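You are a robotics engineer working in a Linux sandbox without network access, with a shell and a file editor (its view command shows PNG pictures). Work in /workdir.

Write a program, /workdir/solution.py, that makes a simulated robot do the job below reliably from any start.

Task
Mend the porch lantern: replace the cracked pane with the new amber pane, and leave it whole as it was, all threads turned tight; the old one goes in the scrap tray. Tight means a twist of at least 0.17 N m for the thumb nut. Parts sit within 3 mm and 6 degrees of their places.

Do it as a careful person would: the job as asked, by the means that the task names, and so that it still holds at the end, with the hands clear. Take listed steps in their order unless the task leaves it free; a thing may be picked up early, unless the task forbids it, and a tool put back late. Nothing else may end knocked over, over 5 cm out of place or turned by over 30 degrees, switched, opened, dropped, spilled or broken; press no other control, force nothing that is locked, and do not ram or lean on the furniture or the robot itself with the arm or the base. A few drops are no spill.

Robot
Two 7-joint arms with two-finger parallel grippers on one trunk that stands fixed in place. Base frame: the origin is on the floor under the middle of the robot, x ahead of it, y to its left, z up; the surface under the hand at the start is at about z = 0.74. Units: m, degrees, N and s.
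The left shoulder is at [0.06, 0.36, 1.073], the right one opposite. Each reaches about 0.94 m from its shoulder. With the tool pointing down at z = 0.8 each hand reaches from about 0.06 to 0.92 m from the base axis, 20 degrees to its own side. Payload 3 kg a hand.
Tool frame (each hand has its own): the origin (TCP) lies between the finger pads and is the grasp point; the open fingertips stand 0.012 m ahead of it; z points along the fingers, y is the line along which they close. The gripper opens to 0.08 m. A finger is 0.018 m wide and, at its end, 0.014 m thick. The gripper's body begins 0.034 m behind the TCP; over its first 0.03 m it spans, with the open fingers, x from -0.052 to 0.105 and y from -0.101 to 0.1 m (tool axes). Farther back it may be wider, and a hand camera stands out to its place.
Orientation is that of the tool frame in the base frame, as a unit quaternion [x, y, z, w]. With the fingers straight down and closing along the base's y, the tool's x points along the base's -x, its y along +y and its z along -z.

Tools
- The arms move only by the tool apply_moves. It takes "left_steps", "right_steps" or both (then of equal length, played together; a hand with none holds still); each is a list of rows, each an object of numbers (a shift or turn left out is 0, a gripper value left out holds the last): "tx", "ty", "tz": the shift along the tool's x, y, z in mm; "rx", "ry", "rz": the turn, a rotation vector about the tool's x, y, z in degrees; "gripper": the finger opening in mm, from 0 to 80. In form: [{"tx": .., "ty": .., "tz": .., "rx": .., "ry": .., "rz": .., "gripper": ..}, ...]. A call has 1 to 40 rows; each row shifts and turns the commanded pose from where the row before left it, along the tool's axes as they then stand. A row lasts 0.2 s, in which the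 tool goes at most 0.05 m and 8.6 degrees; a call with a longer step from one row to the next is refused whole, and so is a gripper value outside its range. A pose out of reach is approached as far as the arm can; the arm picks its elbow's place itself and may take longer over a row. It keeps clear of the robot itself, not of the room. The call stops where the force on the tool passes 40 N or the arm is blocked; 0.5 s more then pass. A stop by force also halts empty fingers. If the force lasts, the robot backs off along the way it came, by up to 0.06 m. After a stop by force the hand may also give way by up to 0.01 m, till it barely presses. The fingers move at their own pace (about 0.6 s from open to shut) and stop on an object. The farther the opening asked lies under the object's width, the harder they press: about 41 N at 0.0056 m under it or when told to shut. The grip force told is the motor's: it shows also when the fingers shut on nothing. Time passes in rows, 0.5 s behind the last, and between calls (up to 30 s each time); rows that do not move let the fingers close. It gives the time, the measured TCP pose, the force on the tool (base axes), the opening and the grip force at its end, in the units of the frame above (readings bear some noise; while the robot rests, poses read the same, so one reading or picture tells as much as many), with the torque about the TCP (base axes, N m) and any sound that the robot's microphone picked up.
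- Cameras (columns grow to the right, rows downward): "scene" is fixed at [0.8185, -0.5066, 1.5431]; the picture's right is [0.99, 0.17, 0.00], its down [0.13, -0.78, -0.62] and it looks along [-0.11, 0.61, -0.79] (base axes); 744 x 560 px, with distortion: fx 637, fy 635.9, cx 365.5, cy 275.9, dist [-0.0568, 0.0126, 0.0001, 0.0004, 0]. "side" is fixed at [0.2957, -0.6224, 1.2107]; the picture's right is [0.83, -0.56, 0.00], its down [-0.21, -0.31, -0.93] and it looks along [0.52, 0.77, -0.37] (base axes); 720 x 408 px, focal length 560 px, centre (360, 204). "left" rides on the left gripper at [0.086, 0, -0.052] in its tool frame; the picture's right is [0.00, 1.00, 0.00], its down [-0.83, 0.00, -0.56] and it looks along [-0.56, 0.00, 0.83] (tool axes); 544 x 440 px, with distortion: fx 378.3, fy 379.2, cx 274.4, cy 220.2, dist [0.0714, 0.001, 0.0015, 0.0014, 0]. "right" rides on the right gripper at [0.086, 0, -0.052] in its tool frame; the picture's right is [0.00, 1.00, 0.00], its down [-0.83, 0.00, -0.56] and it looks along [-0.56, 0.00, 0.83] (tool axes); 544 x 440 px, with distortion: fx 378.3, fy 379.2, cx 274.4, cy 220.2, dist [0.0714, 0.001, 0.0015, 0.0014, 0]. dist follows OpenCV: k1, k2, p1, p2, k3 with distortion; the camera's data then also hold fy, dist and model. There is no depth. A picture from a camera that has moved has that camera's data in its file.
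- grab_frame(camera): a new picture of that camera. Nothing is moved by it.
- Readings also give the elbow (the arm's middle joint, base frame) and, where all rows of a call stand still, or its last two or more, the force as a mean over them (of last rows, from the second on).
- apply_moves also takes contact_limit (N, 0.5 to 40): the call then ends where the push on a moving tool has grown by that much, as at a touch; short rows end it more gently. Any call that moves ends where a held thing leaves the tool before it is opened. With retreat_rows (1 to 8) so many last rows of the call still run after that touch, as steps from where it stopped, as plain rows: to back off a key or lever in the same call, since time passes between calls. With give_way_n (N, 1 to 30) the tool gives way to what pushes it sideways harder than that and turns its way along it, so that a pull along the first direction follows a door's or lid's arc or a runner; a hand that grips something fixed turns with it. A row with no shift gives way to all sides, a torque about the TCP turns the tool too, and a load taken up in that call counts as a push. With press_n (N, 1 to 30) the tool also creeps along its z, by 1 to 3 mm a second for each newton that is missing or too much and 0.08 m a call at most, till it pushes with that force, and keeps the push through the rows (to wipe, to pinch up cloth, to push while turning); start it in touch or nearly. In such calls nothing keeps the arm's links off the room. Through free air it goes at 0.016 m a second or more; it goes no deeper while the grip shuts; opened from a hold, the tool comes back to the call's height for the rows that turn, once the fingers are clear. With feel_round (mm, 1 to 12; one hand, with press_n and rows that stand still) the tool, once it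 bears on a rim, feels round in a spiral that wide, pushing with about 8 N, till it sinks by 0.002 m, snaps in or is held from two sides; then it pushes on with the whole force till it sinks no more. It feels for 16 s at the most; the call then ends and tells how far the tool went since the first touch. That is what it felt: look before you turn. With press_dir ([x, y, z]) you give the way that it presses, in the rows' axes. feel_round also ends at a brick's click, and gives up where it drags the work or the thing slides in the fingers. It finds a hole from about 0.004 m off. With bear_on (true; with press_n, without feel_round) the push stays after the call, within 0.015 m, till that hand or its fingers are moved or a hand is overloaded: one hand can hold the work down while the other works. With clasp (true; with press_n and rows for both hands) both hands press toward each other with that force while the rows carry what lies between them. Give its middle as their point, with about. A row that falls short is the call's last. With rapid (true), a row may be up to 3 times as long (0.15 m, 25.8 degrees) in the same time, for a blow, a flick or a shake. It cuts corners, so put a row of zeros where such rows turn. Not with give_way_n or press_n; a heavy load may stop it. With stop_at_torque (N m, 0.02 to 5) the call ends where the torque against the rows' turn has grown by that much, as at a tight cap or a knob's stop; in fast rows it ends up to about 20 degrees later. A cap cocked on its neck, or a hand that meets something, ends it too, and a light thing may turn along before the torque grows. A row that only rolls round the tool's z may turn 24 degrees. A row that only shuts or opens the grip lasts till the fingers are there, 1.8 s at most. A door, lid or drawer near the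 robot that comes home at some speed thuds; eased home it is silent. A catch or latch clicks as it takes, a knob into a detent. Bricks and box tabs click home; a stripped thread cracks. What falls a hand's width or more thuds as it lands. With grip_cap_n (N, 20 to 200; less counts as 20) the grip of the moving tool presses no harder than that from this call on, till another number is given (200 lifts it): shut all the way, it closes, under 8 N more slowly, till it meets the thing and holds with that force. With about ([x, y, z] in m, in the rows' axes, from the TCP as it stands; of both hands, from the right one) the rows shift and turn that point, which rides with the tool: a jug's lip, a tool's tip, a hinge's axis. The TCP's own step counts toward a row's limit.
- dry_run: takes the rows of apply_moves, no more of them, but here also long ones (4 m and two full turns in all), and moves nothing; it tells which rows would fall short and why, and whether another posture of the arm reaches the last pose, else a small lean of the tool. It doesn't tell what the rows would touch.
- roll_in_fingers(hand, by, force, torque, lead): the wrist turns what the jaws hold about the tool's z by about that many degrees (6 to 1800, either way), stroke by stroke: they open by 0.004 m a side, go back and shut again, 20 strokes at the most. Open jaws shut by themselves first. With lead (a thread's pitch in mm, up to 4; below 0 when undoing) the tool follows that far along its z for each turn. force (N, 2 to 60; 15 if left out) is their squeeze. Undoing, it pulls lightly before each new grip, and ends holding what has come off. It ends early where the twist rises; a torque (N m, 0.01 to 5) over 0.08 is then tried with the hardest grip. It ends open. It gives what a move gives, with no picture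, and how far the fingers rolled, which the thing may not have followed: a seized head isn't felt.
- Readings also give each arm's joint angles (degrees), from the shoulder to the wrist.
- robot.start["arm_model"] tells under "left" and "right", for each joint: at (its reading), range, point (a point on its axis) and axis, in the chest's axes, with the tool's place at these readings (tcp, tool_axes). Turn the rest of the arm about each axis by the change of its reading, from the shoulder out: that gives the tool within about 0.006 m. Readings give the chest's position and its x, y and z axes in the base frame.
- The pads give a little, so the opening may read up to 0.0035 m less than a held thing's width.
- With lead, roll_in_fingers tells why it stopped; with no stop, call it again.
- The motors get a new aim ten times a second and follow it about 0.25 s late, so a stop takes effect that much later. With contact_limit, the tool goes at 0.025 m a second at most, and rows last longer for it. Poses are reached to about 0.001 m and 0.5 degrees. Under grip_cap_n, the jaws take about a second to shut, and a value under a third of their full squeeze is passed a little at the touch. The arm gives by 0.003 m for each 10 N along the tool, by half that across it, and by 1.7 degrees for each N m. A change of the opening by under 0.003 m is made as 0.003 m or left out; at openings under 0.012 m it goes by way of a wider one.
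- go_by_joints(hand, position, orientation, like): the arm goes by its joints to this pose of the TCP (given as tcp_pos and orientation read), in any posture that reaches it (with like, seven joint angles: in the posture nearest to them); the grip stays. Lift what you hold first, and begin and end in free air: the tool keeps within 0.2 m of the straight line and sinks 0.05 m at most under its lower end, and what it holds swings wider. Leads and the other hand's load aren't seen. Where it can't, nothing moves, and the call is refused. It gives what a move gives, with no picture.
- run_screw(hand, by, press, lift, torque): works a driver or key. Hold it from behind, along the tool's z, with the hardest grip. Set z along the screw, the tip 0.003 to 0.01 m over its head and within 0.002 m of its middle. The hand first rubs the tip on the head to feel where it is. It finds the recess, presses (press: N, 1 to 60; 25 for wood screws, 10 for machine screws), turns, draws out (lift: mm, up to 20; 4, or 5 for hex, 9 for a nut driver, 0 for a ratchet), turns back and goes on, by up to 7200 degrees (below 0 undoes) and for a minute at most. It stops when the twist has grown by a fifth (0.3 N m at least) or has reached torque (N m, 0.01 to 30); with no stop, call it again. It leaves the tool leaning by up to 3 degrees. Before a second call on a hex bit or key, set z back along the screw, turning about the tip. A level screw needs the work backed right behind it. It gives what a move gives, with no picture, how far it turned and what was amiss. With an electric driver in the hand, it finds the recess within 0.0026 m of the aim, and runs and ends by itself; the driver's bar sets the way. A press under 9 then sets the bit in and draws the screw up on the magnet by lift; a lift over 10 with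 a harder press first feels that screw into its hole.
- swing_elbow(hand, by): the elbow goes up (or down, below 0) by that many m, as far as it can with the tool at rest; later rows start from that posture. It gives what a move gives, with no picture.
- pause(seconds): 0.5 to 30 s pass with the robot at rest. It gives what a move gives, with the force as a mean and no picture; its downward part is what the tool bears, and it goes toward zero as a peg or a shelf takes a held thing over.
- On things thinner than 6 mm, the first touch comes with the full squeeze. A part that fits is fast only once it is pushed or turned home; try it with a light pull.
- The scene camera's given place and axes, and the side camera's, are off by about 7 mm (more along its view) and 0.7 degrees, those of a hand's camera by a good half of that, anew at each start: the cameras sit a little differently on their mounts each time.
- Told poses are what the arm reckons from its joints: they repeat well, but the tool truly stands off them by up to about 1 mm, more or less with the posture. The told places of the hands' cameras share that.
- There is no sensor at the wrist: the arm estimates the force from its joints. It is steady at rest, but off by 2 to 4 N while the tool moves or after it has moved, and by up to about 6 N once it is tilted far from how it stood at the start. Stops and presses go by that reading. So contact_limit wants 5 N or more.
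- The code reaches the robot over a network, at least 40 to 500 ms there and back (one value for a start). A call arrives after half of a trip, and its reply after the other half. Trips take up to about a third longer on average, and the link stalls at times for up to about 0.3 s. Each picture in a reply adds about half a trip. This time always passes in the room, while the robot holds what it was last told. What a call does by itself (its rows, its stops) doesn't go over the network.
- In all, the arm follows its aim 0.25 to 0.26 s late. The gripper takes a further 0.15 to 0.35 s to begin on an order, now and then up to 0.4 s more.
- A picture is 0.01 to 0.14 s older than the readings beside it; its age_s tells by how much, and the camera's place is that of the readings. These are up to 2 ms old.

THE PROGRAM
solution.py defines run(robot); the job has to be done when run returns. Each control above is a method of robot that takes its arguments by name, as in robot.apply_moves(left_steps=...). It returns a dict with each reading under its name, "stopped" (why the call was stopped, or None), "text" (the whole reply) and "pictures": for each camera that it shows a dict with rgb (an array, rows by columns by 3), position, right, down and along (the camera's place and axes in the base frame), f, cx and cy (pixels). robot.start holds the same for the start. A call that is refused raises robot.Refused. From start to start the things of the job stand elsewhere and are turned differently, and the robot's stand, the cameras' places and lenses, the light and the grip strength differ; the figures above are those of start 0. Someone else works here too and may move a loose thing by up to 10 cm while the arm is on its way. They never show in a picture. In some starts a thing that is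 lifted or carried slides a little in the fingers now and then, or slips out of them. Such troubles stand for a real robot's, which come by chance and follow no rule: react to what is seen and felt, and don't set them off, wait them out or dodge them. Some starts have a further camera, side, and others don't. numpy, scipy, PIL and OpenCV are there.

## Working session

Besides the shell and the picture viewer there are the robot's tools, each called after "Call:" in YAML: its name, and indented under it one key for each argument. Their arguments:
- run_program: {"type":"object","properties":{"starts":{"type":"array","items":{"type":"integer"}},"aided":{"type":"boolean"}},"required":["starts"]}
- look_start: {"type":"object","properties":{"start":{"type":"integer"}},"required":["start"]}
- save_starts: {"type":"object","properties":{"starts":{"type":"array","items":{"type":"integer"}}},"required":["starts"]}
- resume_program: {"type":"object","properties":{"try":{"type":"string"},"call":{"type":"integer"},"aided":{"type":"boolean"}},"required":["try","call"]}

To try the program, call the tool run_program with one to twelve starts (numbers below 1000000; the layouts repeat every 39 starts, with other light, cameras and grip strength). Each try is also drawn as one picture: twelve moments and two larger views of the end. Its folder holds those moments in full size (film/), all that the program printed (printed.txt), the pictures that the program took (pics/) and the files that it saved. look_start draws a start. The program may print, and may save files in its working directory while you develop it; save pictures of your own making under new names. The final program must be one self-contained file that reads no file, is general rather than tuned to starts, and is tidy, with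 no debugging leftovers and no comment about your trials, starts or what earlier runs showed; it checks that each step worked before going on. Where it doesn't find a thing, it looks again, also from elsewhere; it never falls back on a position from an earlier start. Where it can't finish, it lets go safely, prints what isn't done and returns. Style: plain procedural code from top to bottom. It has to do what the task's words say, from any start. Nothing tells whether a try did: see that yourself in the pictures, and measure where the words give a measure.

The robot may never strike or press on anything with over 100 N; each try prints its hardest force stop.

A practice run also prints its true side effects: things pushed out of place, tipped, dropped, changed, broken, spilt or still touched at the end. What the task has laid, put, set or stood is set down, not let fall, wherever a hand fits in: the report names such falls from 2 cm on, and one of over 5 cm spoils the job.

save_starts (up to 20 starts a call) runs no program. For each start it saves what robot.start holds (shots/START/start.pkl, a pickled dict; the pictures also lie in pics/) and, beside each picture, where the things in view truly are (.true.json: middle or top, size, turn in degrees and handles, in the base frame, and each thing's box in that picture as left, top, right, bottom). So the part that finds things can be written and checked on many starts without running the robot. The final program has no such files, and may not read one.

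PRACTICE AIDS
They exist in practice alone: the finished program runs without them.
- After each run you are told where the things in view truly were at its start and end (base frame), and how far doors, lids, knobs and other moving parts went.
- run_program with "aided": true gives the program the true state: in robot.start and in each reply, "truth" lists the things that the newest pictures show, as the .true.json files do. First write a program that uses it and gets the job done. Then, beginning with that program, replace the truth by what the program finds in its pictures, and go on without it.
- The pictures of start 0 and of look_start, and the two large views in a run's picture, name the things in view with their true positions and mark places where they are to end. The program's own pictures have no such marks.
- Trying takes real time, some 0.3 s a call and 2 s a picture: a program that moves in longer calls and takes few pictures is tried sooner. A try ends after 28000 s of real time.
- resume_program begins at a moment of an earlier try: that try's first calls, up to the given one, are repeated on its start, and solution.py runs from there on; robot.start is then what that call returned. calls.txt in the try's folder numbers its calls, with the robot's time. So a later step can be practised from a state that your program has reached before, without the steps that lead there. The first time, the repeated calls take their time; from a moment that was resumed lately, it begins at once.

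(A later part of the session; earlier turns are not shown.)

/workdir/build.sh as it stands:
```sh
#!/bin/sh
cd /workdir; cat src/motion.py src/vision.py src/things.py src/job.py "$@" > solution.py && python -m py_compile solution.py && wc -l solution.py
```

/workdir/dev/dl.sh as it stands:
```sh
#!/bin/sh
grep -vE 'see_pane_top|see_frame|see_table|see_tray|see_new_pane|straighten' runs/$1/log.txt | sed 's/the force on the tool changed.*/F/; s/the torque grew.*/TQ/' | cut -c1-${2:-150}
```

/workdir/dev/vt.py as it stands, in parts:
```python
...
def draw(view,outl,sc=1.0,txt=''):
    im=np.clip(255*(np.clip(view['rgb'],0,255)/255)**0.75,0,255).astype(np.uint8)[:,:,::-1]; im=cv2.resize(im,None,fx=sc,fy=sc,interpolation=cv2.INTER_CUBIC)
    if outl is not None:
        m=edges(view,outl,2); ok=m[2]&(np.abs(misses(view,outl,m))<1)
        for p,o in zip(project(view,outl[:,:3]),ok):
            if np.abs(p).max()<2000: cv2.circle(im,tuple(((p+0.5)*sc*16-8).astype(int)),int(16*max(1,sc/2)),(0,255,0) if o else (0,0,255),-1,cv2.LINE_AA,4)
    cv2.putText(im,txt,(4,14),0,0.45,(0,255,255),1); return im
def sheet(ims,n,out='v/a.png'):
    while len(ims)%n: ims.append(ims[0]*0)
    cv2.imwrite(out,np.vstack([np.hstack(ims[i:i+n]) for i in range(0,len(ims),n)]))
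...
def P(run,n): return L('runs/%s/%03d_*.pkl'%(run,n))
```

```bash
cd /workdir && sed -n 331,660p src/job.py
```

```text
    """The nuts that lie loose on the roof."""
    lantern = find_lantern("left")
    fixed = [stud_place(index, 0) for index in (0, 1) if state["screwed"][index]]
    return [nut for yaw in (0, -90, -180) for nut in see_nuts_on(look("left", lantern, yaw, 0.22, 20), ROOF_TOP)
            if over_roof(nut) and all(apart(nut, stud) > 0.015 for stud in fixed)]


def grasp_loose_nut(hand, nut, height, yaw, opening):
    def see(view, guess):
        return min(see_nuts_on(view, nut[2] - 0.009), key=lambda found: apart(found, guess), default=None)

    return grasp(hand, see, nut, lambda found: (at(found, height), yaw, UPRIGHT), opening, (0.012, 0.029), 0.06)


def sits_on_stud(index):
    """True if a nut stands upright at the top of that stud's thread."""
    top = at(stud_place(index, 0), LOOSE_NUT_TOP, 0)
    nut = see_nut(look("left", top, -90, 0.12), top)
    return nut is not None and apart(nut, top) < 0.004


def clear_roof():
    """Moves any nut that has dropped on the roof, or back on its stud, to the table."""
    for aside, rise in zip((0, 180, 25, -25, 0) * 2, (0, 0.0025) * 5):
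        nuts = nuts_on_roof()
        if not nuts:
            return
        nut, place = nuts[0], parking_place(state["lantern"])
        index = int(apart(stud_place(1, 0), nut) < apart(stud_place(0, 0), nut))
        stud, yaw = stud_place(index, 0), handy_yaw("left", nut, bearing(nut, state["lantern"]) + aside)
        if apart(stud, nut) < 0.011 and sits_on_stud(index):
            lift_nut_off(run_nut(grasp_nut_on_stud(index, LOOSE_NUT_TOP, stroke_ends(stud)[1]), -LAST_TURN))
        elif grasp_loose_nut("left", nut, NUT_GRIP + rise, yaw, 40) is not None:
            if apart(stud, tool("left")[0]) < 0.007 and not raise_nut(stud):
                let_go("left", 40)
        park_nut("left", place)
    raise RuntimeError("a dropped nut could not be taken off the roof")


def take_nuts_off():
    for index in (0, 1):
        keep_lantern_near("left")
        place = parking_place(state["lantern"])
        unscrew(index)
        if not park_nut("left", place):
            clear_roof()
        state["parked"].append(state["nut"])


def find_nut():
    """A nut on the table, looked for where it was last and then all round the lantern, or None."""
    lantern = state["lantern"]
    views = [(place, 0) for place in [state["nut"]] + state["parked"]]
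    for distances in ((0.13, 0.13, 0.13, 0.13), (0.33, 0.28, 0.33, 0.22)):
        views += [(lantern[:3] - distance * heading(yaw), yaw) for yaw, distance in zip((-90, 0, 90, 180), distances)]
    for place, yaw in views:
        view = look("left" if place[1] > -0.1 else "right", at(place, TABLE), yaw, 0.36, 18)
        for nut in sorted(see_nuts_on(view, TABLE), key=lambda nut: apart(nut, place)):
            sight = on_level(view, project(view, nut), ROOF_TOP)
            if not over_roof(sight) and nut[0] < state["home"][0] + 0.12 and 0.06 < apart(nut, lantern) < 0.55:
                return nut
    return None


def roll_nut(nut, yaw, pinch):
    """Grips the nut across with the hand leaning one way and sets it down leaning the other way.

    The pinch is where the nut's middle lies in the tool's frame.
    """
    for angle, opening in ((-33.0, 0), (48.0, 38)):
        lean = np.array([0, angle, 0])
        over = at(nut[:2] - (pointing_down(yaw, lean) @ pinch)[:2], TABLE + 0.034)
        settle("left", over, yaw, lean)
        move("left", at(over, TABLE + 0.016), yaw, lean, contact_limit=6)
        grip("left", opening)
        shift("left", 0.018 * UP)


def turn_nut_over(flat):
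    """Takes the gripped nut to a roomy place and rolls it off its rim, or first on to its rim if it lies flat."""
    place = free_place("left", state["work"][:2] + (-0.02, 0.36), 0.125, state["lantern"], 0.3)
    yaw = bearing(SHOULDER["left"], place) + 90
    if park_nut("left", place, yaw):
        if flat:
            roll_nut(place, yaw, (0.006, 0, 0.0096))
        roll_nut(place, yaw, (-0.003, 0, 0.007))


def centre_nut():
    """Grips the nut on the table anew from another side. True if it is then upright and centred in the fingers."""
    here, flat = tool("left")[0], reading("left", "gripper_width") > 0.019
    let_go("left", 36, 0.06)
    upright = see_nut(picture("left"), at(here, TABLE + 0.014, 0)) is not None
    move("left", here, contact_limit=10)
    for swing in (90, -90):
        spin("left", swing)
        if grip("left", 0) > 0.019:
            if not upright:
                turn_nut_over(flat and swing > 0)
            return upright
        grip("left", 36)
    let_go("left", 44)
    return False


def fetch_nut():
    """Leaves a nut in the left hand. One that lies awkwardly or out of reach is first put somewhere handier."""
    work, missed = state["work"], 0
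    for _ in range(16):
        nut = find_nut()
        if nut is None:
            clear_roof()
            nut = find_nut()
        if nut is None:
            raise RuntimeError("a nut is not to be seen")
        state["nut"] = nut[:2]
        if apart(nut, state["lantern"]) < ELBOW_ROOM:
            away = nut + (ELBOW_ROOM + 0.03) * heading(bearing(nut, state["lantern"]))
            move_lantern(at(free_place(nearest_hand(away), away[:2], 0.09, nut), *work[2:]))
        hand = "left" if reaches("left", *nut[:2]) and nut[1] > -0.28 else "right"
        displaced, facing = apart(state["lantern"], work) > 0.06, bearing(nut, state["lantern"])
        if hand == "right" or missed or displaced and apart(nut, work) < ELBOW_ROOM + 0.005:
            place = parking_place(work) if hand == "left" else free_place("left", work[:2] - (0.1, 0.18), 0.04, work)
            yaw = handy_yaw(hand, nut, facing + (0, 45, 0, 90, -22, 22, -67, 67)[missed % 8])
            missed = missed + 1 if grasp_loose_nut(hand, nut, TABLE + 0.015, yaw, 44) is None else 0
            if not missed and not park_nut(hand, place):
                clear_roof()
        elif displaced:
            move_lantern(work)
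        elif grasp_loose_nut(hand, nut, TABLE + 0.015, handy_yaw(hand, nut, facing, span=105) - 45, 44) is None:
            missed = 1
        elif centre_nut():
            return
    raise RuntimeError("a nut could not be picked up")


def start_nut(index):
    """Sets a nut on that stud and gives it its first turn. True if it then sits there."""
    fetch_nut()
    start = stroke_ends(stud_place(index, 0))[1]
    stud = None
    for _ in range(3):
        guess = stud_place(index, STUD_TOP)
        travel("left", at(guess, OVER_LANTERN), start)
        stud = see_stud(picture("left"), guess)
        if stud is not None or not holding("left"):
            break
        find_lantern("left")
    if stud is None and holding("left"):
        raise RuntimeError("a stud is not to be seen")
    if not holding("left") or not settle("left", at(stud, STUD_TOP + 0.024), start, within=0.0005) or not holding("left"):
        park_nut("left", state["nut"])
        return False
    move("left", at(stud, STUD_TOP + 0.006), start, contact_limit=8)
    if holding("left") and tool("left")[0][2] > STUD_TOP + 0.0135:
        feel_round("left", 3)
    if holding("left"):
        shift("left", -0.002 * UP)
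        spin("left", -90, 6)
    state["nut"] = stud[:2]
    if abs(lantern_turn()) > 20:
        raise RuntimeError("a nut has jammed on its stud")
    return sits_on_stud(index)


def tighten(index):
    """Screws the nut down till the lantern turns along with it or the fingers keep slipping, both past the twist asked for."""
    start, stops = stroke_ends(stud_place(index, 0))[1], 0
    run_nut(grasp_nut_on_stud(index, LOOSE_NUT_TOP, start), -(THREAD - 90 - 120))
    lantern_turn()
    for _ in range(16):
        grasp_nut_on_stud(index, NUT_TOP, start - 90)
        shift("left", -0.003 * UP)
        stops += spin("left", -45, 3, stop_at_torque=0.22)
        spin("left", -20, 2)
        if lantern_turn() < -8 or stops > 7:
            top = at(stud_place(index, 0), NUT_TOP, 0)
            nut = see_nut(look("left", top, -90, 0.12), top, 0.0029)
            return nut is not None and nut[2] < NUT_TOP + 0.0015
    return False


def put_nuts_on():
    for index in (1, 0):
        for _ in range(8):
            keep_lantern_near("left")
            if start_nut(index):
                break
            clear_roof()
        else:
            raise RuntimeError("a nut would not go on its stud")
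        if not tighten(index):
            raise RuntimeError("a nut would not go tight on the roof")
        state["screwed"][index] = True


# The roof

def find_roof():
    """The roof on the lantern, seated or not, or on the table."""
    roof, lantern = state["roof"], state["lantern"]
    if apart(roof, lantern) < 0.13:
        found = see_roof(look("right", lantern, 0, 0.2), at(lantern, POST_TOP + 0.006, roof[3]), 0.006)
        if found is not None:
            return found
    guess = at(roof, TABLE, roof[3])
    found = see_roof(look("right", guess, 0, 0.36), guess)
    guess = guess if found is None else found
    if apart(guess, lantern) < 0.165:
        draw_lantern_from(guess, (0, 90, 180, 270))
    return seek("right", see_roof, guess, "the roof")


def park_roof(place):
    for _ in range(7):
        roof = state["roof"] = find_roof()
        on_table = roof[2] < TABLE + 0.01
        if on_table and apart(roof, place) < 0.02:
            return
        hand = nearest_hand(roof) if on_table else "right"
        outward = handy_yaw(hand, place, bearing(place, state["lantern"]))
        yaw = handy_yaw(hand, roof, bearing(roof, state["lantern"])) if on_table else outward
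        if grasp_knob(hand, roof, yaw) is not None:
            if shift(hand, 0.02 * UP, step=0.005) and not holding(hand):
                let_go(hand, 64)
                continue
            set_down(hand, at(place, TABLE + KNOB), outward, 64)
            state["roof"] = at(tool(hand)[0], TABLE, roof[3] + tool(hand)[1] - yaw)
    raise RuntimeError("the roof could not be set aside")


def take_roof_off():
    keep_lantern_near("right")
    state["roof"], state["roofed"] = state["lantern"], False
    park_roof(free_place("right", state["work"][:2] + (-0.08, -0.185), 0.08, state["lantern"]))


def roof_is_seated(roof):
    if abs(roof[2] - POST_TOP) > 0.002:
        return False
    state["lantern"] = at(roof, POST_TOP, wrap(roof[3], state["lantern"][3], 180))
    for index in (0, 1):
        stud = stud_place(index, STUD_TOP)
        if see_stud(look("right", stud, 90, 0.12, 20), stud) is None:
            return False
    return True


def put_roof_on():
    for _ in range(6):
        roof = state["roof"] = find_roof()
        if roof_is_seated(roof):
            state["roofed"] = True
            return
        hand, lantern, first = "right", state["lantern"], 90
        if roof[2] < TABLE + 0.01:
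            hand = nearest_hand(roof)
            lantern = find_lantern(hand)
            first = handy_yaw(hand, roof, bearing(roof, lantern))
        roof = grasp_knob(hand, roof, first)
        if roof is None:
            continue
        twist = roof[3] - first
        yaw = handy_yaw(hand, lantern, lantern[3] - twist, 180)
        travel(hand, at(lantern, OVER_LANTERN), yaw)
        here = tool(hand)[0]
        state["roof"] = at(here, POST_TOP, yaw + twist)
        if holding(hand):
            gripped = at(here, here[2] - KNOB, tool(hand)[1] + twist)
            held = see_held_roof(picture(hand), gripped)
            held = gripped if held is None else held
            goal = lantern[:3] + here - held[:3]
            yaw = tool(hand)[1] + wrap(lantern[3] - held[3], 0, 180)
            if settle(hand, goal + 0.018 * UP, yaw, within=0.0005):
                move(hand, goal - 0.004 * UP, yaw, contact_limit=8)
                if holding(hand) and tool(hand)[0][2] > goal[2] + 0.004:
                    feel_round(hand, 4)
        if holding(hand) and tool(hand)[0][2] > goal[2] + 0.016:
            shift(hand, -0.04 * UP, contact_limit=8)
        let_go(hand, 64)
    raise RuntimeError("the roof would not go on")


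# A pane that has slipped out of the fingers

def find_loose_pane(guess, cracked):
    """The middle and axes of the cracked or the whole pane outside the lantern, on which two looks agree."""
    lantern = state["lantern"]
    walls = [lantern + (0, 0, 0, state["side"] + yaw) for yaw in (-90, 0, 90)]
    views = [(guess, -90), (guess, 90)] + [(lantern[:3] + distance * heading(angle), yaw) for distance, angle, yaw in (
        (0.1, 0, 180), (0.25, 0, 0), (0.34, -50, 0), (0.25, 60, 0), (0.13, 180, 0), (0.2, -90, 90), (0.14, 90, -90))]
    for place, yaw in views:
        view = look(nearest_hand(place), at(place, TABLE), yaw, 0.36, 18)
        for pane in sorted(see_loose_panes(view, walls), key=lambda pane: apart(pane, guess)):
            normal = rotation(pane[3:])[:, 2]
            facing = bearing(normal * np.sign(normal @ (view["position"] - pane[:3])), (0, 0))
            if abs(normal[2]) > 0.8:
                facing = bearing(pane, lantern) if apart(pane, lantern) < 0.22 else 0
            view = look(nearest_hand(pane), pane, facing, 0.25)
            for seen in see_loose_panes(view, walls):
                axes = rotation(seen[3:])
                cracks = see_cracks(view, seen[:3], axes[:, 0], axes[:, 1], 0.36)
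                if np.linalg.norm((seen - pane)[:3]) < 0.015 and cracks is not None and (cracks > CRACKED / 3) == cracked:
                    return seen[:3], axes
    raise RuntimeError("the dropped pane is not to be seen")


def slide_pane(start, goal, yaw, swing=0.0, opening=70):
    """Presses the spread fingertips on the pane at the start and draws it to the goal."""
    hand = nearest_hand((start[:2] + goal[:2]) / 2)
    yaw = handy_yaw(hand, start, yaw)
    if not travel(hand, at(start, TABLE + 0.075), yaw, opening):
        move(hand, at(start, TABLE + 0.008), yaw, contact_limit=6)
        last = mid_yaw(hand, goal) + np.clip(yaw + swing - mid_yaw(hand, goal), -155, 155)
        move(hand, at(goal, tool(hand)[0][2]), last, step=0.008, press_n=8)
    shift(hand, 0.03 * UP)


def slide_pane_on(pane, spot):
    """Draws the flat pane one stretch on its way round the lantern to the spot, turning it. Gives where it should be then."""
    lantern, lane = state["lantern"][:3], spot[:3] + (0.1, 0.075, 0)
    distance, angle, swing = apart(pane, lantern), wrap(bearing(lantern, pane), 80), wrap(spot[3] - pane[3], 0, 180)
    start, yaw = pane[:3], angle + 180
    if apart(pane, lane) < 0.14 and abs(swing) < 25:
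        goal = spot
    elif apart(pane, lane) < 0.03:
        goal = lane + (0.03, 0.1, 0)
    elif angle < -45:
        goal = lane
    elif distance > 0.24:
```

```bash
cd /workdir && sed -n 661,940p src/job.py
```

```text
        goal, yaw, swing = lantern + 0.215 * heading(max(angle - 10, -20)), angle, 0.0
    else:
        next_angle = max(angle - 40, -52)
        goal, swing = lantern + 0.165 * heading(next_angle), next_angle - angle
        start = lantern + max(distance, 0.135) * heading(angle)
    slide_pane(start, goal[:2] + start[:2] - pane[:2], yaw, swing, 70 if apart(start, pane) < 0.005 else 24)
    return goal


def scoop_pane(pane):
    """Grips the pane by the end that hangs over the table's edge and holds it upright. Gives its foot in the tool's frame."""
    inward, yaw, level = heading(wrap(pane[3], 90, 180)), wrap(pane[3] - 90, 0, 180), np.array([-90.0, 0, 0])
    end = at(pane, TABLE + 0.0025) - (PANE_H / 2 - 0.022) * inward
    travel("right", end - 0.05 * inward + 0.2 * UP, yaw, 30)
    move("right", end - 0.05 * inward + 0.13 * UP, yaw, level)
    if not move("right", end - 0.05 * inward, yaw, level, contact_limit=10) and settle("right", end - 0.045 * inward, yaw, level):
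        move("right", end, yaw, level, contact_limit=8)
        if not 0.001 < grip("right", 0) < 0.005:
            grip("right", 30)
            shift("right", -0.05 * inward)
    shift("right", 0.02 * UP, step=0.005)
    here = tool("right")[0]
    move("right", at(here + 0.09 * inward * holding("right"), LOW_WITH_PANE), yaw)
    move("right", at(end + (0.1, 0.11, 0), LOW_WITH_PANE), yaw, step=0.03)
    return np.array([0, 0, PANE_H - 0.022])


def pick_up_pane(guess, cracked):
    """Takes up the dropped pane with the right hand. It is too wide for the jaws, so it is slid over the table's edge first.

    Gives its foot in the tool's frame, or None if it is the cracked one and could be slid into the tray.
    """
    spot = at(state["home"][:2] - (0.25, 0.4), TABLE, 80)
    view = look("right", spot[:3] - (0.05, 0, 0), -90, 0.27, 15)
    spot[1] = see_table_edge(view, spot[:3] - (0.05, 0, 0)) + PANE_H / 2 - 0.042
    pane = None
    for _ in range(16):
        if pane is None:
            guess, axes = find_loose_pane(guess, cracked)
            normal = axes[:, 2] * np.sign(axes[2, 2])
            downhill, tray = bearing((0, 0), normal), state["tray"]
            if cracked and apart(guess, tray) < 0.065:
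                lead, swing = 0.012 * heading(downhill), wrap(tray[3] - bearing((0, 0), axes[:, 1]), 0, 180)
                slide_pane(guess + lead, tray[:3] + lead, wrap(downhill, 0, 180), swing, 40)
                return None
            if normal[2] < 0.75:
                draw_lantern_from(guess, (180,))
                continue
            if guess[2] > TABLE + 0.006:
                slide_pane(guess + 0.02 * heading(downhill), guess + 0.08 * heading(downhill), downhill + 180, opening=40)
                continue
        elif apart(pane, spot) < 0.007 and abs(wrap(pane[3] - spot[3], 0, 180)) < 9:
            return scoop_pane(pane)
        else:
            guess = slide_pane_on(pane, spot)
        facing = bearing(guess, state["lantern"]) if apart(guess, state["lantern"]) < 0.22 else 0
        pane = see_flat_pane(look(nearest_hand(guess), at(guess, TABLE), facing, 0.25, 20), guess)
    raise RuntimeError("the dropped pane could not be picked up")


# The panes

def before_opening(distance, z):
    """The point that far outside the empty slots, and the yaw along them."""
    slot = pane_place(state["lantern"], z)
    return slot[:3] - distance * heading(slot[3]), slot[3] - 90


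def carry_pane(hand, goal, yaw):
    """Takes the pane, if it is still held, straight to the goal, or else over the lantern if that is in the way."""
    way, yaw = np.linspace(tool(hand)[0], goal, 30), handy_yaw(hand, goal, yaw, 180)
    if holding(hand) and np.any((apart(way.T, state["lantern"]) < 0.115) & (way[:, 2] < OVER_WITH_PANE - 0.02)):
        travel(hand, goal, yaw)
    elif holding(hand):
        move(hand, goal, yaw, step=0.03)


def held_pane(hand, foot):
    """The middle of the held pane's lower edge in the tool's frame; foot is where it was at the grip."""
    position, yaw, _ = tool(hand)
    for aside in (0.0, 0.03, -0.03, 0.06):
        if aside and holding(hand):
            move(hand, position + aside * heading(0), yaw)
        here, yaw_now, lean = tool(hand)
        sight = see_pane_tip(picture(hand), here, pointing_down(yaw_now, lean)) if holding(hand) else None
        if sight is not None:
            camera, way = sight
            corner = camera + way * (foot[0] + PANE_W / 2 - camera[0]) / way[0]
            if not corner[2] > foot[2] + 0.006:
                corner = camera + way * (foot[2] - camera[2]) / way[2]
            return corner - (PANE_W / 2, 0, 0)
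    return None


def lay_in_tray(hand, tray, length):
    """Stands the held pane on the tray's floor and lets it sink back on one finger till it lies flat."""
    ahead = heading(wrap(tray[3], 0, 180))
    yaw, lean = handy_yaw(hand, tray, tray[3] + 90, 180), np.array([15.0, 0, 0])
    if pointing_down(yaw, lean)[:, 2] @ ahead < 0:
        lean = -lean
    along = pointing_down(yaw, lean)[:, 2]
    across = np.cos(np.radians(15)) * ahead + np.sin(np.radians(15)) * UP
    foot = at(tray, TABLE + 0.004) + 0.067 * ahead
    for rise, options in ((0.04, {"step": 0.02}), (-0.006, {"contact_limit": 8})):
        if holding(hand):
            move(hand, foot - length * along + rise * UP, yaw, lean, **options)
    if not holding(hand):
        return
    grip(hand, 14)
    move(hand, foot - 0.098 * along, yaw, lean, step=0.006)
    grip(hand, 70)
    for slope in np.radians([40, 50, 60, 70, 78]):
        top = foot + PANE_H * (np.cos(slope) * UP - np.sin(slope) * ahead)
        move(hand, top + 0.033 * across + 0.006 * along, yaw, lean, step=0.006)
    shift(hand, -0.008 * ahead, step=0.002)
    shift(hand, 0.08 * UP)


def lies_in_tray(hand):
    view = look(hand, state["tray"], 0, 0.28)
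    tray = state["tray"] = match(view, TRAY_RIM, state["tray"], 0.06, 20)[0]
    floor = patch(view, tray[:3] + 0.006 * UP, heading(tray[3]), heading(tray[3] + 90), (0.077, 0.062), 0.002)[0]
    rim = sample(view, project(view, placed(box(0.168, 0.137, 0.025, 0), tray)[None, :, :3]))
    return warm_share(floor) > 0.38 and warm_share(rim) < 0.06


def fetch_pane(lost_at, cracked):
    """Draws the pane out of the lantern's opening with the right hand, or else picks it up where it has dropped.

    Gives the middle of its lower edge in the tool's frame.
    """
    for opening in (36, 70, 70):
        if inspect_pane("right")[1] is None:
            break
        if grasp_wall(0, opening):
            shift("right", (OVER_WITH_PANE - tool("right")[0][2]) * UP, step=0.008)
            carry_pane("right", *before_opening(0.085, OVER_WITH_PANE))
            return np.array([0, 0, PANE_H - 0.018])
    return pick_up_pane(lost_at, cracked)


def scrap_old_pane():
    hand, lost_at = "right", state["lantern"]
    state["tray"] = seek(hand, see_tray, at(state["home"][:2] + (0.02, -0.22), TABLE, 0), "the scrap tray")
    if not looks_cracked(hand):
        raise RuntimeError("the cracked pane is not where it was")
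    for _ in range(7):
        foot, tray = fetch_pane(lost_at, True), state["tray"]
        for before in (0.14, 0.0):
            carry_pane(hand, at(tray[:3] - before * heading(wrap(tray[3], 0, 180)), LOW_WITH_PANE), tray[3] + 90)
        if holding(hand):
            seen = see_tray(picture(hand), tray)
            tray = state["tray"] = seek(hand, see_tray, tray, "the scrap tray") if seen is None else seen
            seen = held_pane(hand, foot)
            lay_in_tray(hand, tray, foot[2] + 0.01 if seen is None else seen[2])
        lost_at = tool(hand)[0]
        let_go(hand, 70)
        if lies_in_tray(hand):
            return
    raise RuntimeError("the cracked pane is not in the tray")


def take_new_pane():
    """Draws the new pane out of its stand. Gives the middle of its lower edge in the tool's frame."""
    def hold(pane):
        yaw = wrap(pane[3], 0, 180)
        lean = np.array([pane[4] * np.sign(heading(yaw) @ heading(pane[3])), 0, 0])
        return pane[:3] + 0.024 * pointing_down(yaw, lean)[:, 2], yaw, lean

    for _ in range(5):
        pane = state["new pane"] = seek("left", see_new_pane, state["new pane"], "the new pane", 0.23)
        pane = grasp("left", see_new_pane, pane, hold, 30, (0.001, 0.005), 0.075)
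        if pane is not None:
            position, yaw, lean = tool("left")
            axes = pointing_down(yaw, lean)
            foot = (pane[:3] - position) @ axes + (0, 0, PANE_H)
            shift("left", -0.06 * axes[:, 2], step=0.008)
            return foot
    raise RuntimeError("the new pane could not be taken from its stand")


def regrip_pane(hand, length):
    """Stands the held pane where the lantern stood, to set it straight, and grips it anew. Gives its foot in the tool's frame."""
    ahead = bearing(state["work"], state["home"])
    place = state["lantern"][:3] + 0.22 * heading(ahead)
    yaw = handy_yaw(hand, place, ahead + 90, 180)
    if not travel(hand, at(place, TABLE + length + 0.03), yaw):
        move(hand, at(place, TABLE + length - 0.008), yaw, contact_limit=8)
    if holding(hand):
        grip(hand, 13)
        settle(hand, at(place, TABLE + PANE_H - 0.024), yaw)
        grip(hand, 0)
        length = tool(hand)[0][2] - TABLE
        shift(hand, 0.04 * UP)
    return np.array([np.nan, 0, length])


def lower_into_slots(hand, foot):
    """Lines the held pane up with its slots and lowers it to its seat. False if it catches on the way."""
    for height, descend in ((STUD_TOP + 0.03, False), (POST_TOP + 0.005, True)):
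        for checked in (False, True):
            slot = pane_place(state["lantern"], height)
            yaw = handy_yaw(hand, slot, slot[3] - 90, 180)
            goal = slot[:3] - pointing_down(yaw) @ foot
            if descend and not checked and move(hand, goal, yaw, contact_limit=7):
                return False
            if not settle(hand, goal, yaw, within=0.0004) or not holding(hand):
                return False
            if not checked:
                seen = see_frame(picture(hand), state["lantern"])
                if seen is None or apart(seen, state["lantern"]) > 0.008:
                    return False
                state["lantern"] = seen
    shift(hand, -0.007 * UP, step=0.002)
    wiggle = [(0, 1), (0, -1), (0, -1), (0, 1), (1, 1), (0, -1), (0, -1), (-1, 0), (-1, 0), (0, 1), (0, 1), (1, -1)]
    play(hand, [{"tx": along, "ty": 1.6 * across} for along, across in wiggle])
    if shift(hand, -0.012 * UP, contact_limit=7):
        return False
    shift(hand, (max(SEAT + foot[2] - 0.002, STUD_TOP - 0.032) - tool(hand)[0][2]) * UP, contact_limit=12)
    return True


def pane_is_seated(hand):
    view, cracks = inspect_pane(hand)
    top = pane_place(state["lantern"], SEAT + PANE_H) + (0, 0, 0, 90)
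    seen = see_pane_top(view, [top])
    return cracks is not None and seen is not None and abs((seen - top)[:3] @ heading(top[3] + 90)) < 0.002


def fit_new_pane():
    state["new pane"] = at(state["home"][:2] + (0, 0.16), TABLE + 0.127, 0)
    find_lantern("left")
    hand, foot, catches = "left", take_new_pane(), 0
    for _ in range(12):
        carry_pane(hand, *before_opening(0.085, OVER_WITH_PANE))
        seen, aside = held_pane(hand, foot), (0, 0.0013, -0.0013)[catches % 3]
        if (seen is None or not lower_into_slots(hand, seen + (aside, 0, 0))) and holding(hand):
            catches += 1
            shift(hand, (OVER_WITH_PANE - tool(hand)[0][2]) * UP, step=0.008)
            find_lantern(hand)
            foot = regrip_pane(hand, foot[2] if seen is None else seen[2])
            continue
        lost_at = tool(hand)[0]
        let_go(hand, 24)
        if pane_is_seated(hand):
            return
        stand = state["new pane"]
        if apart(lost_at, stand) < 0.05 and see_new_pane(look("left", stand, 0, 0.23), stand) is not None:
            hand, foot = "left", take_new_pane()
        else:
            hand, foot = "right", fetch_pane(lost_at, False)
    raise RuntimeError("the new pane would not go into its slots")


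# The job

def withdraw():
    """Sets down whatever is still held and takes both hands clear."""
    for hand in sorted(REST, key=lambda name: name != state["working"]):
        if holding(hand):
            shift(hand, (TABLE + 0.012 - tool(hand)[0][2]) * UP, contact_limit=8)
            let_go(hand, reading(hand, "gripper_width") * 1000 + 12)
        rest(hand)


def run(robot):
    state.clear()
    state.update(robot=robot, now=robot.start, mounts={}, shut={"left": False, "right": False}, working=None,
                 lantern=at(AHEAD, POST_TOP, 0), roofed=True, screwed=[True, True], parked=[])
    steps = [bring_lantern_near, find_cracked_pane, take_nuts_off, take_roof_off, scrap_old_pane,
             fit_new_pane, put_roof_on, put_nuts_on, put_lantern_back]
    try:
        while steps:
            steps[0]()
            steps.pop(0)
        print("The lantern is mended.")
    except Exception as trouble:
        print(f"Stopped, as {trouble}. Not done:", ", ".join(step.__name__.replace("_", " ") for step in steps))
    withdraw()
```

```bash
cd /workdir && sh dev/dl.sh 071_start116 130 | sed -n '/t572/,$p' | head -110; cat runs/071_start116/printed.txt | tail -5; ls runs/071_start116 | head -20
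```

```text
 ! t572 r [0.6186 -0.1737 0.9454] y90 w0.0 the held thing left the tool; the commanded pose is 
 lies_in_tray #61 False q0.56
 > fetch_pane t578 [0.6186 -0.1737 0.9454] True
  see_cracks #63 None
  > pick_up_pane t586 [0.6186 -0.1737 0.9454] True
   > find_loose_pane t594 [0.6186 -0.1737 0.9454] True
    see_loose_panes #65 ()
    see_loose_panes #66 ([0.6540 -0.0132 0.7414 178.5 22.9 0.0064])
    see_loose_panes #67 ([0.6523 -0.0119 0.7409 -0.0012 -0.0000 14.7])
    see_cracks #67 0.1158
   find_loose_pane #67 ([0.6523 -0.0119 0.7409],[0.9672 -0.2541 -0.0000 0.2541 0.9672 0.0000 -0.0000 -0.0000 1.0000])
   see_flat_pane #68 [0.6525 -0.0125 0.7401 -75.4] q1.00 T:pane d[-0.5, 0.5] z0.741 y-165 t90
   > slide_pane t611 [0.6525 -0.0125 0.8780] [0.6249 -0.1204] 183.5 -40 70
    ! t622 r [0.6524 -0.0124 0.7552] y183 w0.0699 F
   see_flat_pane #69 [0.6272 -0.1190 0.7401 65.3] q1.00 T:pane d[0.2, -0.0] z0.741 y156 t90
   > slide_pane t628 [0.6272 -0.1190 0.8780] [0.5940 -0.1522] 144.3 -16.29 70
    ! t639 r [0.6278 -0.1190 0.7551] y145 w0.0699 F
   see_flat_pane #70 [0.5951 -0.1500 0.7401 49.0] q1.00 T:pane d[0.1, -0.0] z0.741 y139 t90
   > slide_pane t644 [0.5951 -0.1500 0.7401] [0.5778 -0.3118] 128.8 31.04 70
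    ! t654 r [0.5956 -0.1499 0.7554] y129 w0.0699 F
   see_flat_pane #71 [0.5782 -0.3100 0.7401 79.7] q1.00 T:pane d[-0.8, 1.0] z0.741 y170 t90
   > slide_pane t667 [0.5782 -0.3100 0.7401] [0.4778 -0.3868] 106.6 0.2757 70
    ! t680 r [0.5784 -0.3100 0.7553] y107 w0.0699 F
   see_flat_pane #72 [0.4803 -0.3867 0.7401 80.3] q1.00 T:pane d[-0.7, 0.3] z0.741 y171 t90
   > scoop_pane t690 [0.4803 -0.3867 0.7401 80.3]
    ! t712 r [0.5699 -0.3138 0.9106] y-10 w0.0 the held thing left the tool; the commanded pose is 
   scoop_pane #72 [0.0000 0.0000 0.0970]
  pick_up_pane #72 [0.0000 0.0000 0.0970]
 fetch_pane #72 [0.0000 0.0000 0.0970]
 lies_in_tray #73 False q0.56
 > fetch_pane t717 [0.5699 -0.3138 0.9106] True
  see_cracks #75 None
  > pick_up_pane t725 [0.5699 -0.3138 0.9106] True
   > find_loose_pane t736 [0.5699 -0.3138 0.9106] True
    see_loose_panes #77 ([0.4137 -0.2894 0.7443 -145.4 -102.1 -3.4])
    see_loose_panes #78 ([0.4135 -0.2912 0.7440 103.4 -147.4 -3.5])
    see_cracks #78 0.1161
   find_loose_pane #78 ([0.4135 -0.2912 0.7440],[-0.3410 -0.9398 -0.0211 -0.9398 0.3403 0.0322 -0.0231 0.0308 -0.9993])
   see_flat_pane #79 None q0.62
   > find_loose_pane t743 [0.4135 -0.2912 0.7440] True
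    see_loose_panes #80 ([0.4140 -0.2907 0.7452 -145.2 -101.4 -1.0833])
    see_loose_panes #81 ([0.4136 -0.2910 0.7444 -103.0 146.9 3.8])
    see_cracks #81 0.1151
   find_loose_pane #81 ([0.4136 -0.2910 0.7444],[-0.3410 -0.9399 -0.0161 -0.9395 0.3401 0.0411 -0.0331 0.0291 -0.9990])
   see_flat_pane #82 None q0.62
   > find_loose_pane t752 [0.4136 -0.2910 0.7444] True
    see_loose_panes #83 ([0.4136 -0.2907 0.7456 -145.1 -101.2 -0.9568])
    see_loose_panes #84 ([0.4138 -0.2911 0.7441 -145.7 -101.8 -0.9314])
    see_cracks #84 0.1126
   find_loose_pane #84 ([0.4138 -0.2911 0.7441],[0.3439 0.9389 -0.0137 0.9385 -0.3432 0.0379 0.0309 -0.0259 -0.9992])
   see_flat_pane #85 None q0.61
   > find_loose_pane t760 [0.4138 -0.2911 0.7441] True
    see_loose_panes #86 ([0.4139 -0.2906 0.7458 -144.9 -101.1 -1.1441])
    see_loose_panes #87 ([0.4135 -0.2914 0.7442 -102.9 147.3 3.5])
    see_cracks #87 0.1131
   find_loose_pane #87 ([0.4135 -0.2914 0.7442],[-0.3447 -0.9386 -0.0179 -0.9383 0.3439 0.0352 -0.0269 0.0289 -0.9992])
   see_flat_pane #88 None q0.61
   > find_loose_pane t770 [0.4135 -0.2914 0.7442] True
    see_loose_panes #89 ([0.4138 -0.2904 0.7459 -102.4 146.4 5.2])
    see_loose_panes #90 ([0.4136 -0.2913 0.7443 -145.4 -102.0 -0.6692])
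    see_cracks #90 0.1174
   find_loose_pane #90 ([0.4136 -0.2913 0.7443],[0.3401 0.9402 -0.0179 0.9399 -0.3392 0.0387 0.0303 -0.0300 -0.9991])
   see_flat_pane #91 None q0.61
   > find_loose_pane t779 [0.4136 -0.2913 0.7443] True
    see_loose_panes #92 ([0.4136 -0.2905 0.7454 -102.5 146.7 4.6])
    see_loose_panes #93 ([0.4136 -0.2913 0.7442 103.5 -147.9 -3.7])
    see_cracks #93 0.1141
   find_loose_pane #93 ([0.4136 -0.2913 0.7442],[-0.3426 -0.9394 -0.0148 -0.9389 0.3419 0.0392 -0.0318 0.0274 -0.9991])
   see_flat_pane #94 None q0.62
   > find_loose_pane t788 [0.4136 -0.2913 0.7442] True
    see_loose_panes #95 ([0.4139 -0.2908 0.7449 -145.3 -101.7 -1.0888])
    see_loose_panes #96 ([0.4137 -0.2911 0.7443 -145.5 -101.9 -0.6752])
    see_cracks #96 0.1175
   find_loose_pane #96 ([0.4137 -0.2911 0.7443],[0.3420 0.9395 -0.0177 0.9392 -0.3412 0.0384 0.0301 -0.0297 -0.9991])
   see_flat_pane #97 None q0.62
   > find_loose_pane t797 [0.4137 -0.2911 0.7443] True
    see_loose_panes #98 ([0.4137 -0.2904 0.7458 -102.5 146.6 5.1])
    see_loose_panes #99 ([0.4139 -0.2911 0.7444 -145.5 -102.0 -0.3308])
    see_cracks #99 0.1145
   find_loose_pane #99 ([0.4139 -0.2911 0.7444],[0.3414 0.9397 -0.0207 0.9395 -0.3405 0.0361 0.0268 -0.0318 -0.9991])
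   see_flat_pane #100 None q0.61
   > find_loose_pane t808 [0.4139 -0.2911 0.7444] True
    see_loose_panes #101 ([0.4138 -0.2905 0.7459 -102.5 146.7 5.3])
    see_loose_panes #102 ([0.4136 -0.2911 0.7443 149.3 104.5 0.5427])
    see_cracks #102 0.1146
   find_loose_pane #102 ([0.4136 -0.2911 0.7443],[0.3431 0.9391 -0.0173 0.9389 -0.3423 0.0352 0.0271 -0.0283 -0.9992])
   see_flat_pane #103 None q0.62
   > find_loose_pane t817 [0.4136 -0.2911 0.7443] True
    see_loose_panes #104 ([0.4137 -0.2906 0.7450 -145.2 -101.9 -1.6389])
    see_loose_panes #105 ([0.4138 -0.2913 0.7439 -145.8 -102.1 -0.5254])
    see_cracks #105 0.1178
   find_loose_pane #105 ([0.4138 -0.2913 0.7439],[0.3423 0.9395 -0.0158 0.9392 -0.3417 0.0328 0.0254 -0.0260 -0.9993])
   see_flat_pane #106 None q0.61
   > find_loose_pane t826 [0.4138 -0.2913 0.7439] True
    see_loose_panes #107 ([0.4137 -0.2908 0.7453 3.1 -0.7686 69.8])
    see_loose_panes #108 ([0.4137 -0.2912 0.7443 103.7 -147.8 -3.6])
    see_cracks #108 0.1157
   find_loose_pane #108 ([0.4137 -0.2912 0.7443],[-0.3407 -0.9401 -0.0139 -0.9396 0.3399 0.0388 -0.0318 0.0263 -0.9991])
   see_flat_pane #109 None q0.61
   > find_loose_pane t836 [0.4137 -0.2912 0.7443] True
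    see_loose_panes #110 ([0.4138 -0.2908 0.7448 -145.3 -101.9 -1.6321])
    see_loose_panes #111 ([0.4139 -0.2912 0.7447 -145.3 -101.6 -1.0993])
    see_cracks #111 0.1167
   find_loose_pane #111 ([0.4139 -0.2912 0.7447],[0.3435 0.9390 -0.0170 0.9384 -0.3425 0.0459 0.0373 -0.0317 -0.9988])
   see_flat_pane #112 None q0.63
   > find_loose_pane t845 [0.4139 -0.2912 0.7447] True
    see_loose_panes #113 ([0.4138 -0.2907 0.7456 -102.5 146.9 5.0])
    see_loose_panes #114 ([0.4135 -0.2911 0.7444 -145.5 -101.8 -0.8752])
    see_cracks #114 0.1168
   find_loose_pane #114 ([0.4135 -0.2911 0.7444],[0.3425 0.9394 -0.0163 0.9390 -0.3416 0.0404 0.0324 -0.0291 -0.9990])
Stopped, as the dropped pane could not be picked up. Not done: scrap old pane, fit new pane, put roof on, put nuts on, put lantern back
clock 884.7 pics 124 cpu 67
001_find_lantern.pkl
002_find_lantern.pkl
003_find_lantern.pkl
004_calibrate.pkl
005_calibrate.pkl
006_calibrate.pkl
007_calibrate.pkl
008_calibrate.pkl
009_calibrate.pkl
010_free_place.pkl
011_find_lantern.pkl
012_grasp_knob.pkl
013_find_lantern.pkl
014_find_lantern.pkl
015_calibrate.pkl
016_calibrate.pkl
017_calibrate.pkl
018_calibrate.pkl
019_calibrate.pkl
020_calibrate.pkl
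```

```bash
cd /workdir && cat dev/vt.py; ls runs/071_start116/pics | head -3; python3 -c "
exec(open('dev/vt.py').read())
import glob
fs=sorted(glob.glob('runs/071_start116/07[7-9]*.pkl'))
print(fs)
"; cat dev/res.py; cat dev/wrap.py | head -120
```

```text
import sys,glob,pickle,time,numpy as np,cv2
exec(open('src/motion.py').read()); exec(open('src/vision.py').read()); exec(open('src/things.py').read())
np.set_printoptions(precision=2,suppress=True,linewidth=200)
def load(f,mount=np.zeros(6)):
    d=pickle.load(open(f,'rb')); h,p=list(d['pictures'].items())[0]
    return developed(p,mount),d,h
def tr(d,name): return [t for t in d['truth'] if t['name']==name and 'centre' in t]
def draw(view,outl,sc=1.0,txt=''):
    im=np.clip(255*(np.clip(view['rgb'],0,255)/255)**0.75,0,255).astype(np.uint8)[:,:,::-1]; im=cv2.resize(im,None,fx=sc,fy=sc,interpolation=cv2.INTER_CUBIC)
    if outl is not None:
        m=edges(view,outl,2); ok=m[2]&(np.abs(misses(view,outl,m))<1)
        for p,o in zip(project(view,outl[:,:3]),ok):
            if np.abs(p).max()<2000: cv2.circle(im,tuple(((p+0.5)*sc*16-8).astype(int)),int(16*max(1,sc/2)),(0,255,0) if o else (0,0,255),-1,cv2.LINE_AA,4)
    cv2.putText(im,txt,(4,14),0,0.45,(0,255,255),1); return im
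def sheet(ims,n,out='v/a.png'):
    while len(ims)%n: ims.append(ims[0]*0)
    cv2.imwrite(out,np.vstack([np.hstack(ims[i:i+n]) for i in range(0,len(ims),n)]))
def tpose(t,dz): return np.array([*t['centre'][:2],t['centre'][2]-dz,t['yaw']+90.])
def calib(run,ROOF,verbose=False):
    fs=sorted(glob.glob(run+'/*_mend.pkl'))[3:]; M={}
    for h in('left','right'):
        L=[load(f) for f in fs]; L=[l for l in L if l[2]==h]
        if not L: continue
        T=tpose(tr(L[0][1],'lantern roof')[0],0.027)
        ps=[match(l[0],ROOF,T,0.012,4,0.004)[0] for l in L]
        m,p=solve_mount([l[0] for l in L],ROOF,ps,np.zeros(6)); M[h]=m; M[h+'p']=p
        if verbose:
            e=np.array([fit(mounted(l[0],m),ROOF,p,0.004)[0]-p for l in L])*[1000,1000,1000,1]
            print(run[5:],h[0],m*[1000,1000,1000,1,1,1],'err',(p-T)[[0,1,3]]*[1000,1000,1],'scatter',np.abs(e).max(0))
    return M
def mm_off(v,O,reach=5):
    m=edges(v,O,reach); n=np.cross(O[:,3:6],UP); g=((project(v,O[:,:3]+0.001*n)-project(v,O[:,:3]))*m[1]).sum(1)
    return np.where(m[2],-misses(v,O,m)/g,np.nan)
MM=pickle.load(open('dev/mounts.pkl','rb'))
def loadc(f):
    v,d,h=load(f); return mounted(v,MM[f.rsplit('/',1)[0],h]),d,h
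def L(f):
    if '*' in f: f=sorted(glob.glob(f))[0]
    d=pickle.load(open(f,'rb')); h,p=list(d['pictures'].items())[0]
    return developed(p,d['mount']),d,h
def P(run,n): return L('runs/%s/%03d_*.pkl'%(run,n))
000_left.json
000_left.png
000_right.json
['runs/071_start116/077_find_loose_pane.pkl', 'runs/071_start116/078_find_loose_pane.pkl', 'runs/071_start116/079_pick_up_pane.pkl']
"""res.py RUN PIC 'python body'  -> builds solution.py that restores the state saved with picture PIC and runs the body; prints the call number"""
import sys,glob,pickle,re,os,numpy as np
run,n,body=sys.argv[1],int(sys.argv[2]),sys.argv[3]
d=pickle.load(open(glob.glob('runs/%s/%03d_*.pkl'%(run,n))[0],'rb'))
calls=[l.split() for l in open('runs/%s/calls.txt'%run)]
g=[c for c in calls if len(c)>3 and c[3]=='grab_frame']
first=pickle.load(open(sorted(glob.glob('runs/%s/[0-9]*.pkl'%run))[0],'rb'))
c=min(g,key=lambda c:abs(float(c[1])-d['clock']-0.2))
np.set_printoptions(precision=8)
src='''

from numpy import array
def run(robot):
    state.clear()
    state.update(%r)
    state.update(robot=robot, now=robot.pause(seconds=0.5))
    try:
%s
        print("ok")
    except (RuntimeError, robot.Refused) as trouble:
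        print("Stopped", trouble)
'''%(d.get('state',{}),'\n'.join('        '+l for l in body.split('\n')))
open('/tmp/res_body.py','w').write(src)
os.system('./build.sh /tmp/res_body.py dev/wrap.py '+' '.join(sys.argv[4:]))
print('call',c[:2],'clock',d['clock'])


# ---- development logging ----
import pickle, sys, time, traceback
def log(*a):
    with open('log.txt','a') as f: print(*a,file=f)
def _fmt(x):
    if isinstance(x,np.ndarray): return '['+' '.join(('%.4f'%v if abs(v)<2 else '%.1f'%v) for v in x.ravel()[:9])+']'
    if isinstance(x,(list,tuple)): return '('+','.join(_fmt(v) for v in x)+')'
    if isinstance(x,dict): return 'view'
    if isinstance(x,(float,np.floating)): return '%.4g'%x
    return getattr(x,'__name__',str(x))
_D={'depth':0,'n':0,'truth':None}
def _truth(p,names):
    ts=[t for t in _D['truth'] or [] if t['name'] in names and 'centre' in t]
    if not ts or p is None: return ''
    t=min(ts,key=lambda t:apart(t['centre'],p))
    return ' T:%s d%s z%.3f y%.0f t%s'%(t['name'].split()[-1],np.round((p[:2]-t['centre'][:2])*1000,1).tolist(),t['centre'][2],t['yaw'],t['tilt'])
def picture(hand):
    r=state['robot'].grab_frame(camera=hand); _D['n']+=1; _D['truth']=r.get('truth'); f=sys._getframe(1)
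    while f.f_code.co_name in('look','w','grasp','seek'): f=f.f_back
    pickle.dump({**state['now'],**r,'mount':state['mounts'].get(hand),'state':{k:v for k,v in state.items() if k not in('robot','now')}},open('%03d_%s.pkl'%(_D['n'],f.f_code.co_name),'wb'))
    return developed(r['pictures'][hand],state['mounts'].get(hand))
_NAMES={'see_flat_pane':['amber pane','cracked pane'],'see_held_roof':['lantern roof'],'see_roof':['lantern roof'],'see_frame':['lantern frame'],'see_tray':['scrap tray'],'see_new_pane':['amber pane'],'see_nut':['thumb nut']}
def _wrap(name,enter):
    g=globals()[name]
    def w(*a,**k):
        ind=' '*_D['depth']
        if enter: log(ind+'> %s t%.0f'%(name,state['now']['clock']),*[_fmt(x) for x in a])
        _D['depth']+=1; _D['q']=''
        try: r=g(*a,**k)
        finally: _D['depth']-=1
        if r is not None or not enter: log(ind+'%s #%d %s%s'%(name,_D['n'],_fmt(r),_D['q'] if not enter else '')+(_truth(r,_NAMES[name]) if name in _NAMES else ''))
        return r
    w.__name__=name; globals()[name]=w
_match=match
def match(*a,**k):
    r=_match(*a,**k); _D['q']=' q%.2f'%r[1]; return r
_play=play
def play(hand,rows,**o):
    r=_play(hand,rows,**o); n=state['now']; snd=[l for l in n['text'].split('\n') if 'sound' in l]
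    if r or snd or 'feel_round' in o: log(' '*_D['depth']+'! t%.0f %s %s y%.0f w%s'%(n['clock'],hand[0],_fmt(tool(hand)[0]),tool(hand)[1],reading(hand,'gripper_width')),(n['stopped'] or 'feel'*('feel_round' in o)).split('): ')[-1][:52],*snd)
    return r
for _n in 'pane_is_seated see_flat_pane see_loose_panes see_table_edge see_held_roof see_roof see_frame see_tray see_new_pane see_nut see_stud see_nuts_on see_cracks see_pane_top solve_mount free_place held_pane lies_in_tray set_down'.split(): _wrap(_n,False)
for _n in 'bring_lantern_near find_cracked_pane take_nuts_off take_roof_off scrap_old_pane fit_new_pane put_roof_on put_nuts_on put_lantern_back move_lantern calibrate unscrew lantern_turn lift_nut_off run_nut clear_roof fetch_nut centre_nut turn_nut_over roll_nut start_nut tighten regrip_pane lower_into_slots lay_in_tray take_new_pane withdraw park_roof pick_up_pane find_loose_pane slide_pane scoop_pane draw_lantern_from fetch_pane'.split(): _wrap(_n,True)
_spin=spin
def spin(hand,deg,rate=24.0,**o):
    a=reading(hand,'ft_torque')[2]; y=tool(hand)[1]; r=_spin(hand,deg,rate,**o)
    if rate<=8: log(' '*_D['depth']+'spin %.0f of %.0f Tz %.3f > %.3f Fz %.1f'%(tool(hand)[1]-y,deg,a,reading(hand,'ft_torque')[2],reading(hand,'wrist_force')[2]))
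    return r
_straighten=straighten
def straighten(hand):
    a=reading(hand,'joint angles'); t=state['now']['clock']; p=tool(hand)[0]; _straighten(hand); b=reading(hand,'joint angles')
    if state['now']['clock']>t: log(' '*_D['depth']+'straighten',hand[0],'%.1fs'%(state['now']['clock']-t),np.round(a).astype(int),np.round(b).astype(int),np.round((tool(hand)[0]-p)*1000),state['now']['stopped'] or '')
_grasp=grasp
def grasp(hand,*a):
    r=_grasp(hand,*a); log(' '*_D['depth']+'grasp %s t%.0f %s w%s'%('ok' if r is not None else 'MISS',state['now']['clock'],_fmt(tool(hand)[0]),reading(hand,'gripper_width'))); return r
_run=run
def run(robot):
    t=time.process_time()
    try: _run(robot)
    except Exception: print(traceback.format_exc()[-700:])
    print('clock',state['now']['clock'],'pics',_D['n'],'cpu %.0f'%(time.process_time()-t))
```

```bash
cd /workdir && python3 -c "
exec(open('dev/vt.py').read())
ims=[]
for n in (77,78,79):
    v,d,h=P('071_start116',n); ims.append(draw(v,None,1.0,str(n)))
sheet(ims,3)
for t in d['truth']: print({k:t[k] for k in t if k in('name','centre','yaw','tilt')})
"
```

```text
{'name': 'amber pane', 'centre': [0.832, 0.153, 0.807], 'yaw': 16.0, 'tilt': 3}
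{'name': 'amber pane', 'centre': [0.493, 0.023, 0.817], 'yaw': -179.0, 'tilt': 0}
{'name': 'amber pane', 'centre': [0.447, -0.024, 0.817], 'yaw': -89.0, 'tilt': 0}
{'name': 'amber pane', 'centre': [0.494, -0.069, 0.817], 'yaw': 1.0, 'tilt': 0}
{'name': 'lantern roof', 'centre': [0.413, -0.21, 0.767], 'yaw': 91.0, 'tilt': 0}
{'name': 'thumb nut', 'centre': [0.484, 0.216, 0.747], 'yaw': 179.0, 'tilt': 0}
{'name': 'thumb nut', 'centre': [0.429, 0.169, 0.747], 'yaw': -180.0, 'tilt': 0}
{'name': 'cracked pane', 'centre': [0.414, -0.292, 0.745], 'yaw': -110.0, 'tilt': 91}
{'name': 'scrap tray', 'yaw': -90.0}
{'name': 'lantern frame', 'centre': [0.493, -0.023, 0.815], 'yaw': 91.0, 'tilt': 0}
{'name': 'scrap tray', 'centre': [0.758, -0.24, 0.752], 'yaw': -90.0, 'tilt': 0}
{'name': 'star knob', 'centre': [0.62, 0.495, 0.752], 'yaw': 90.0, 'tilt': 0}
```

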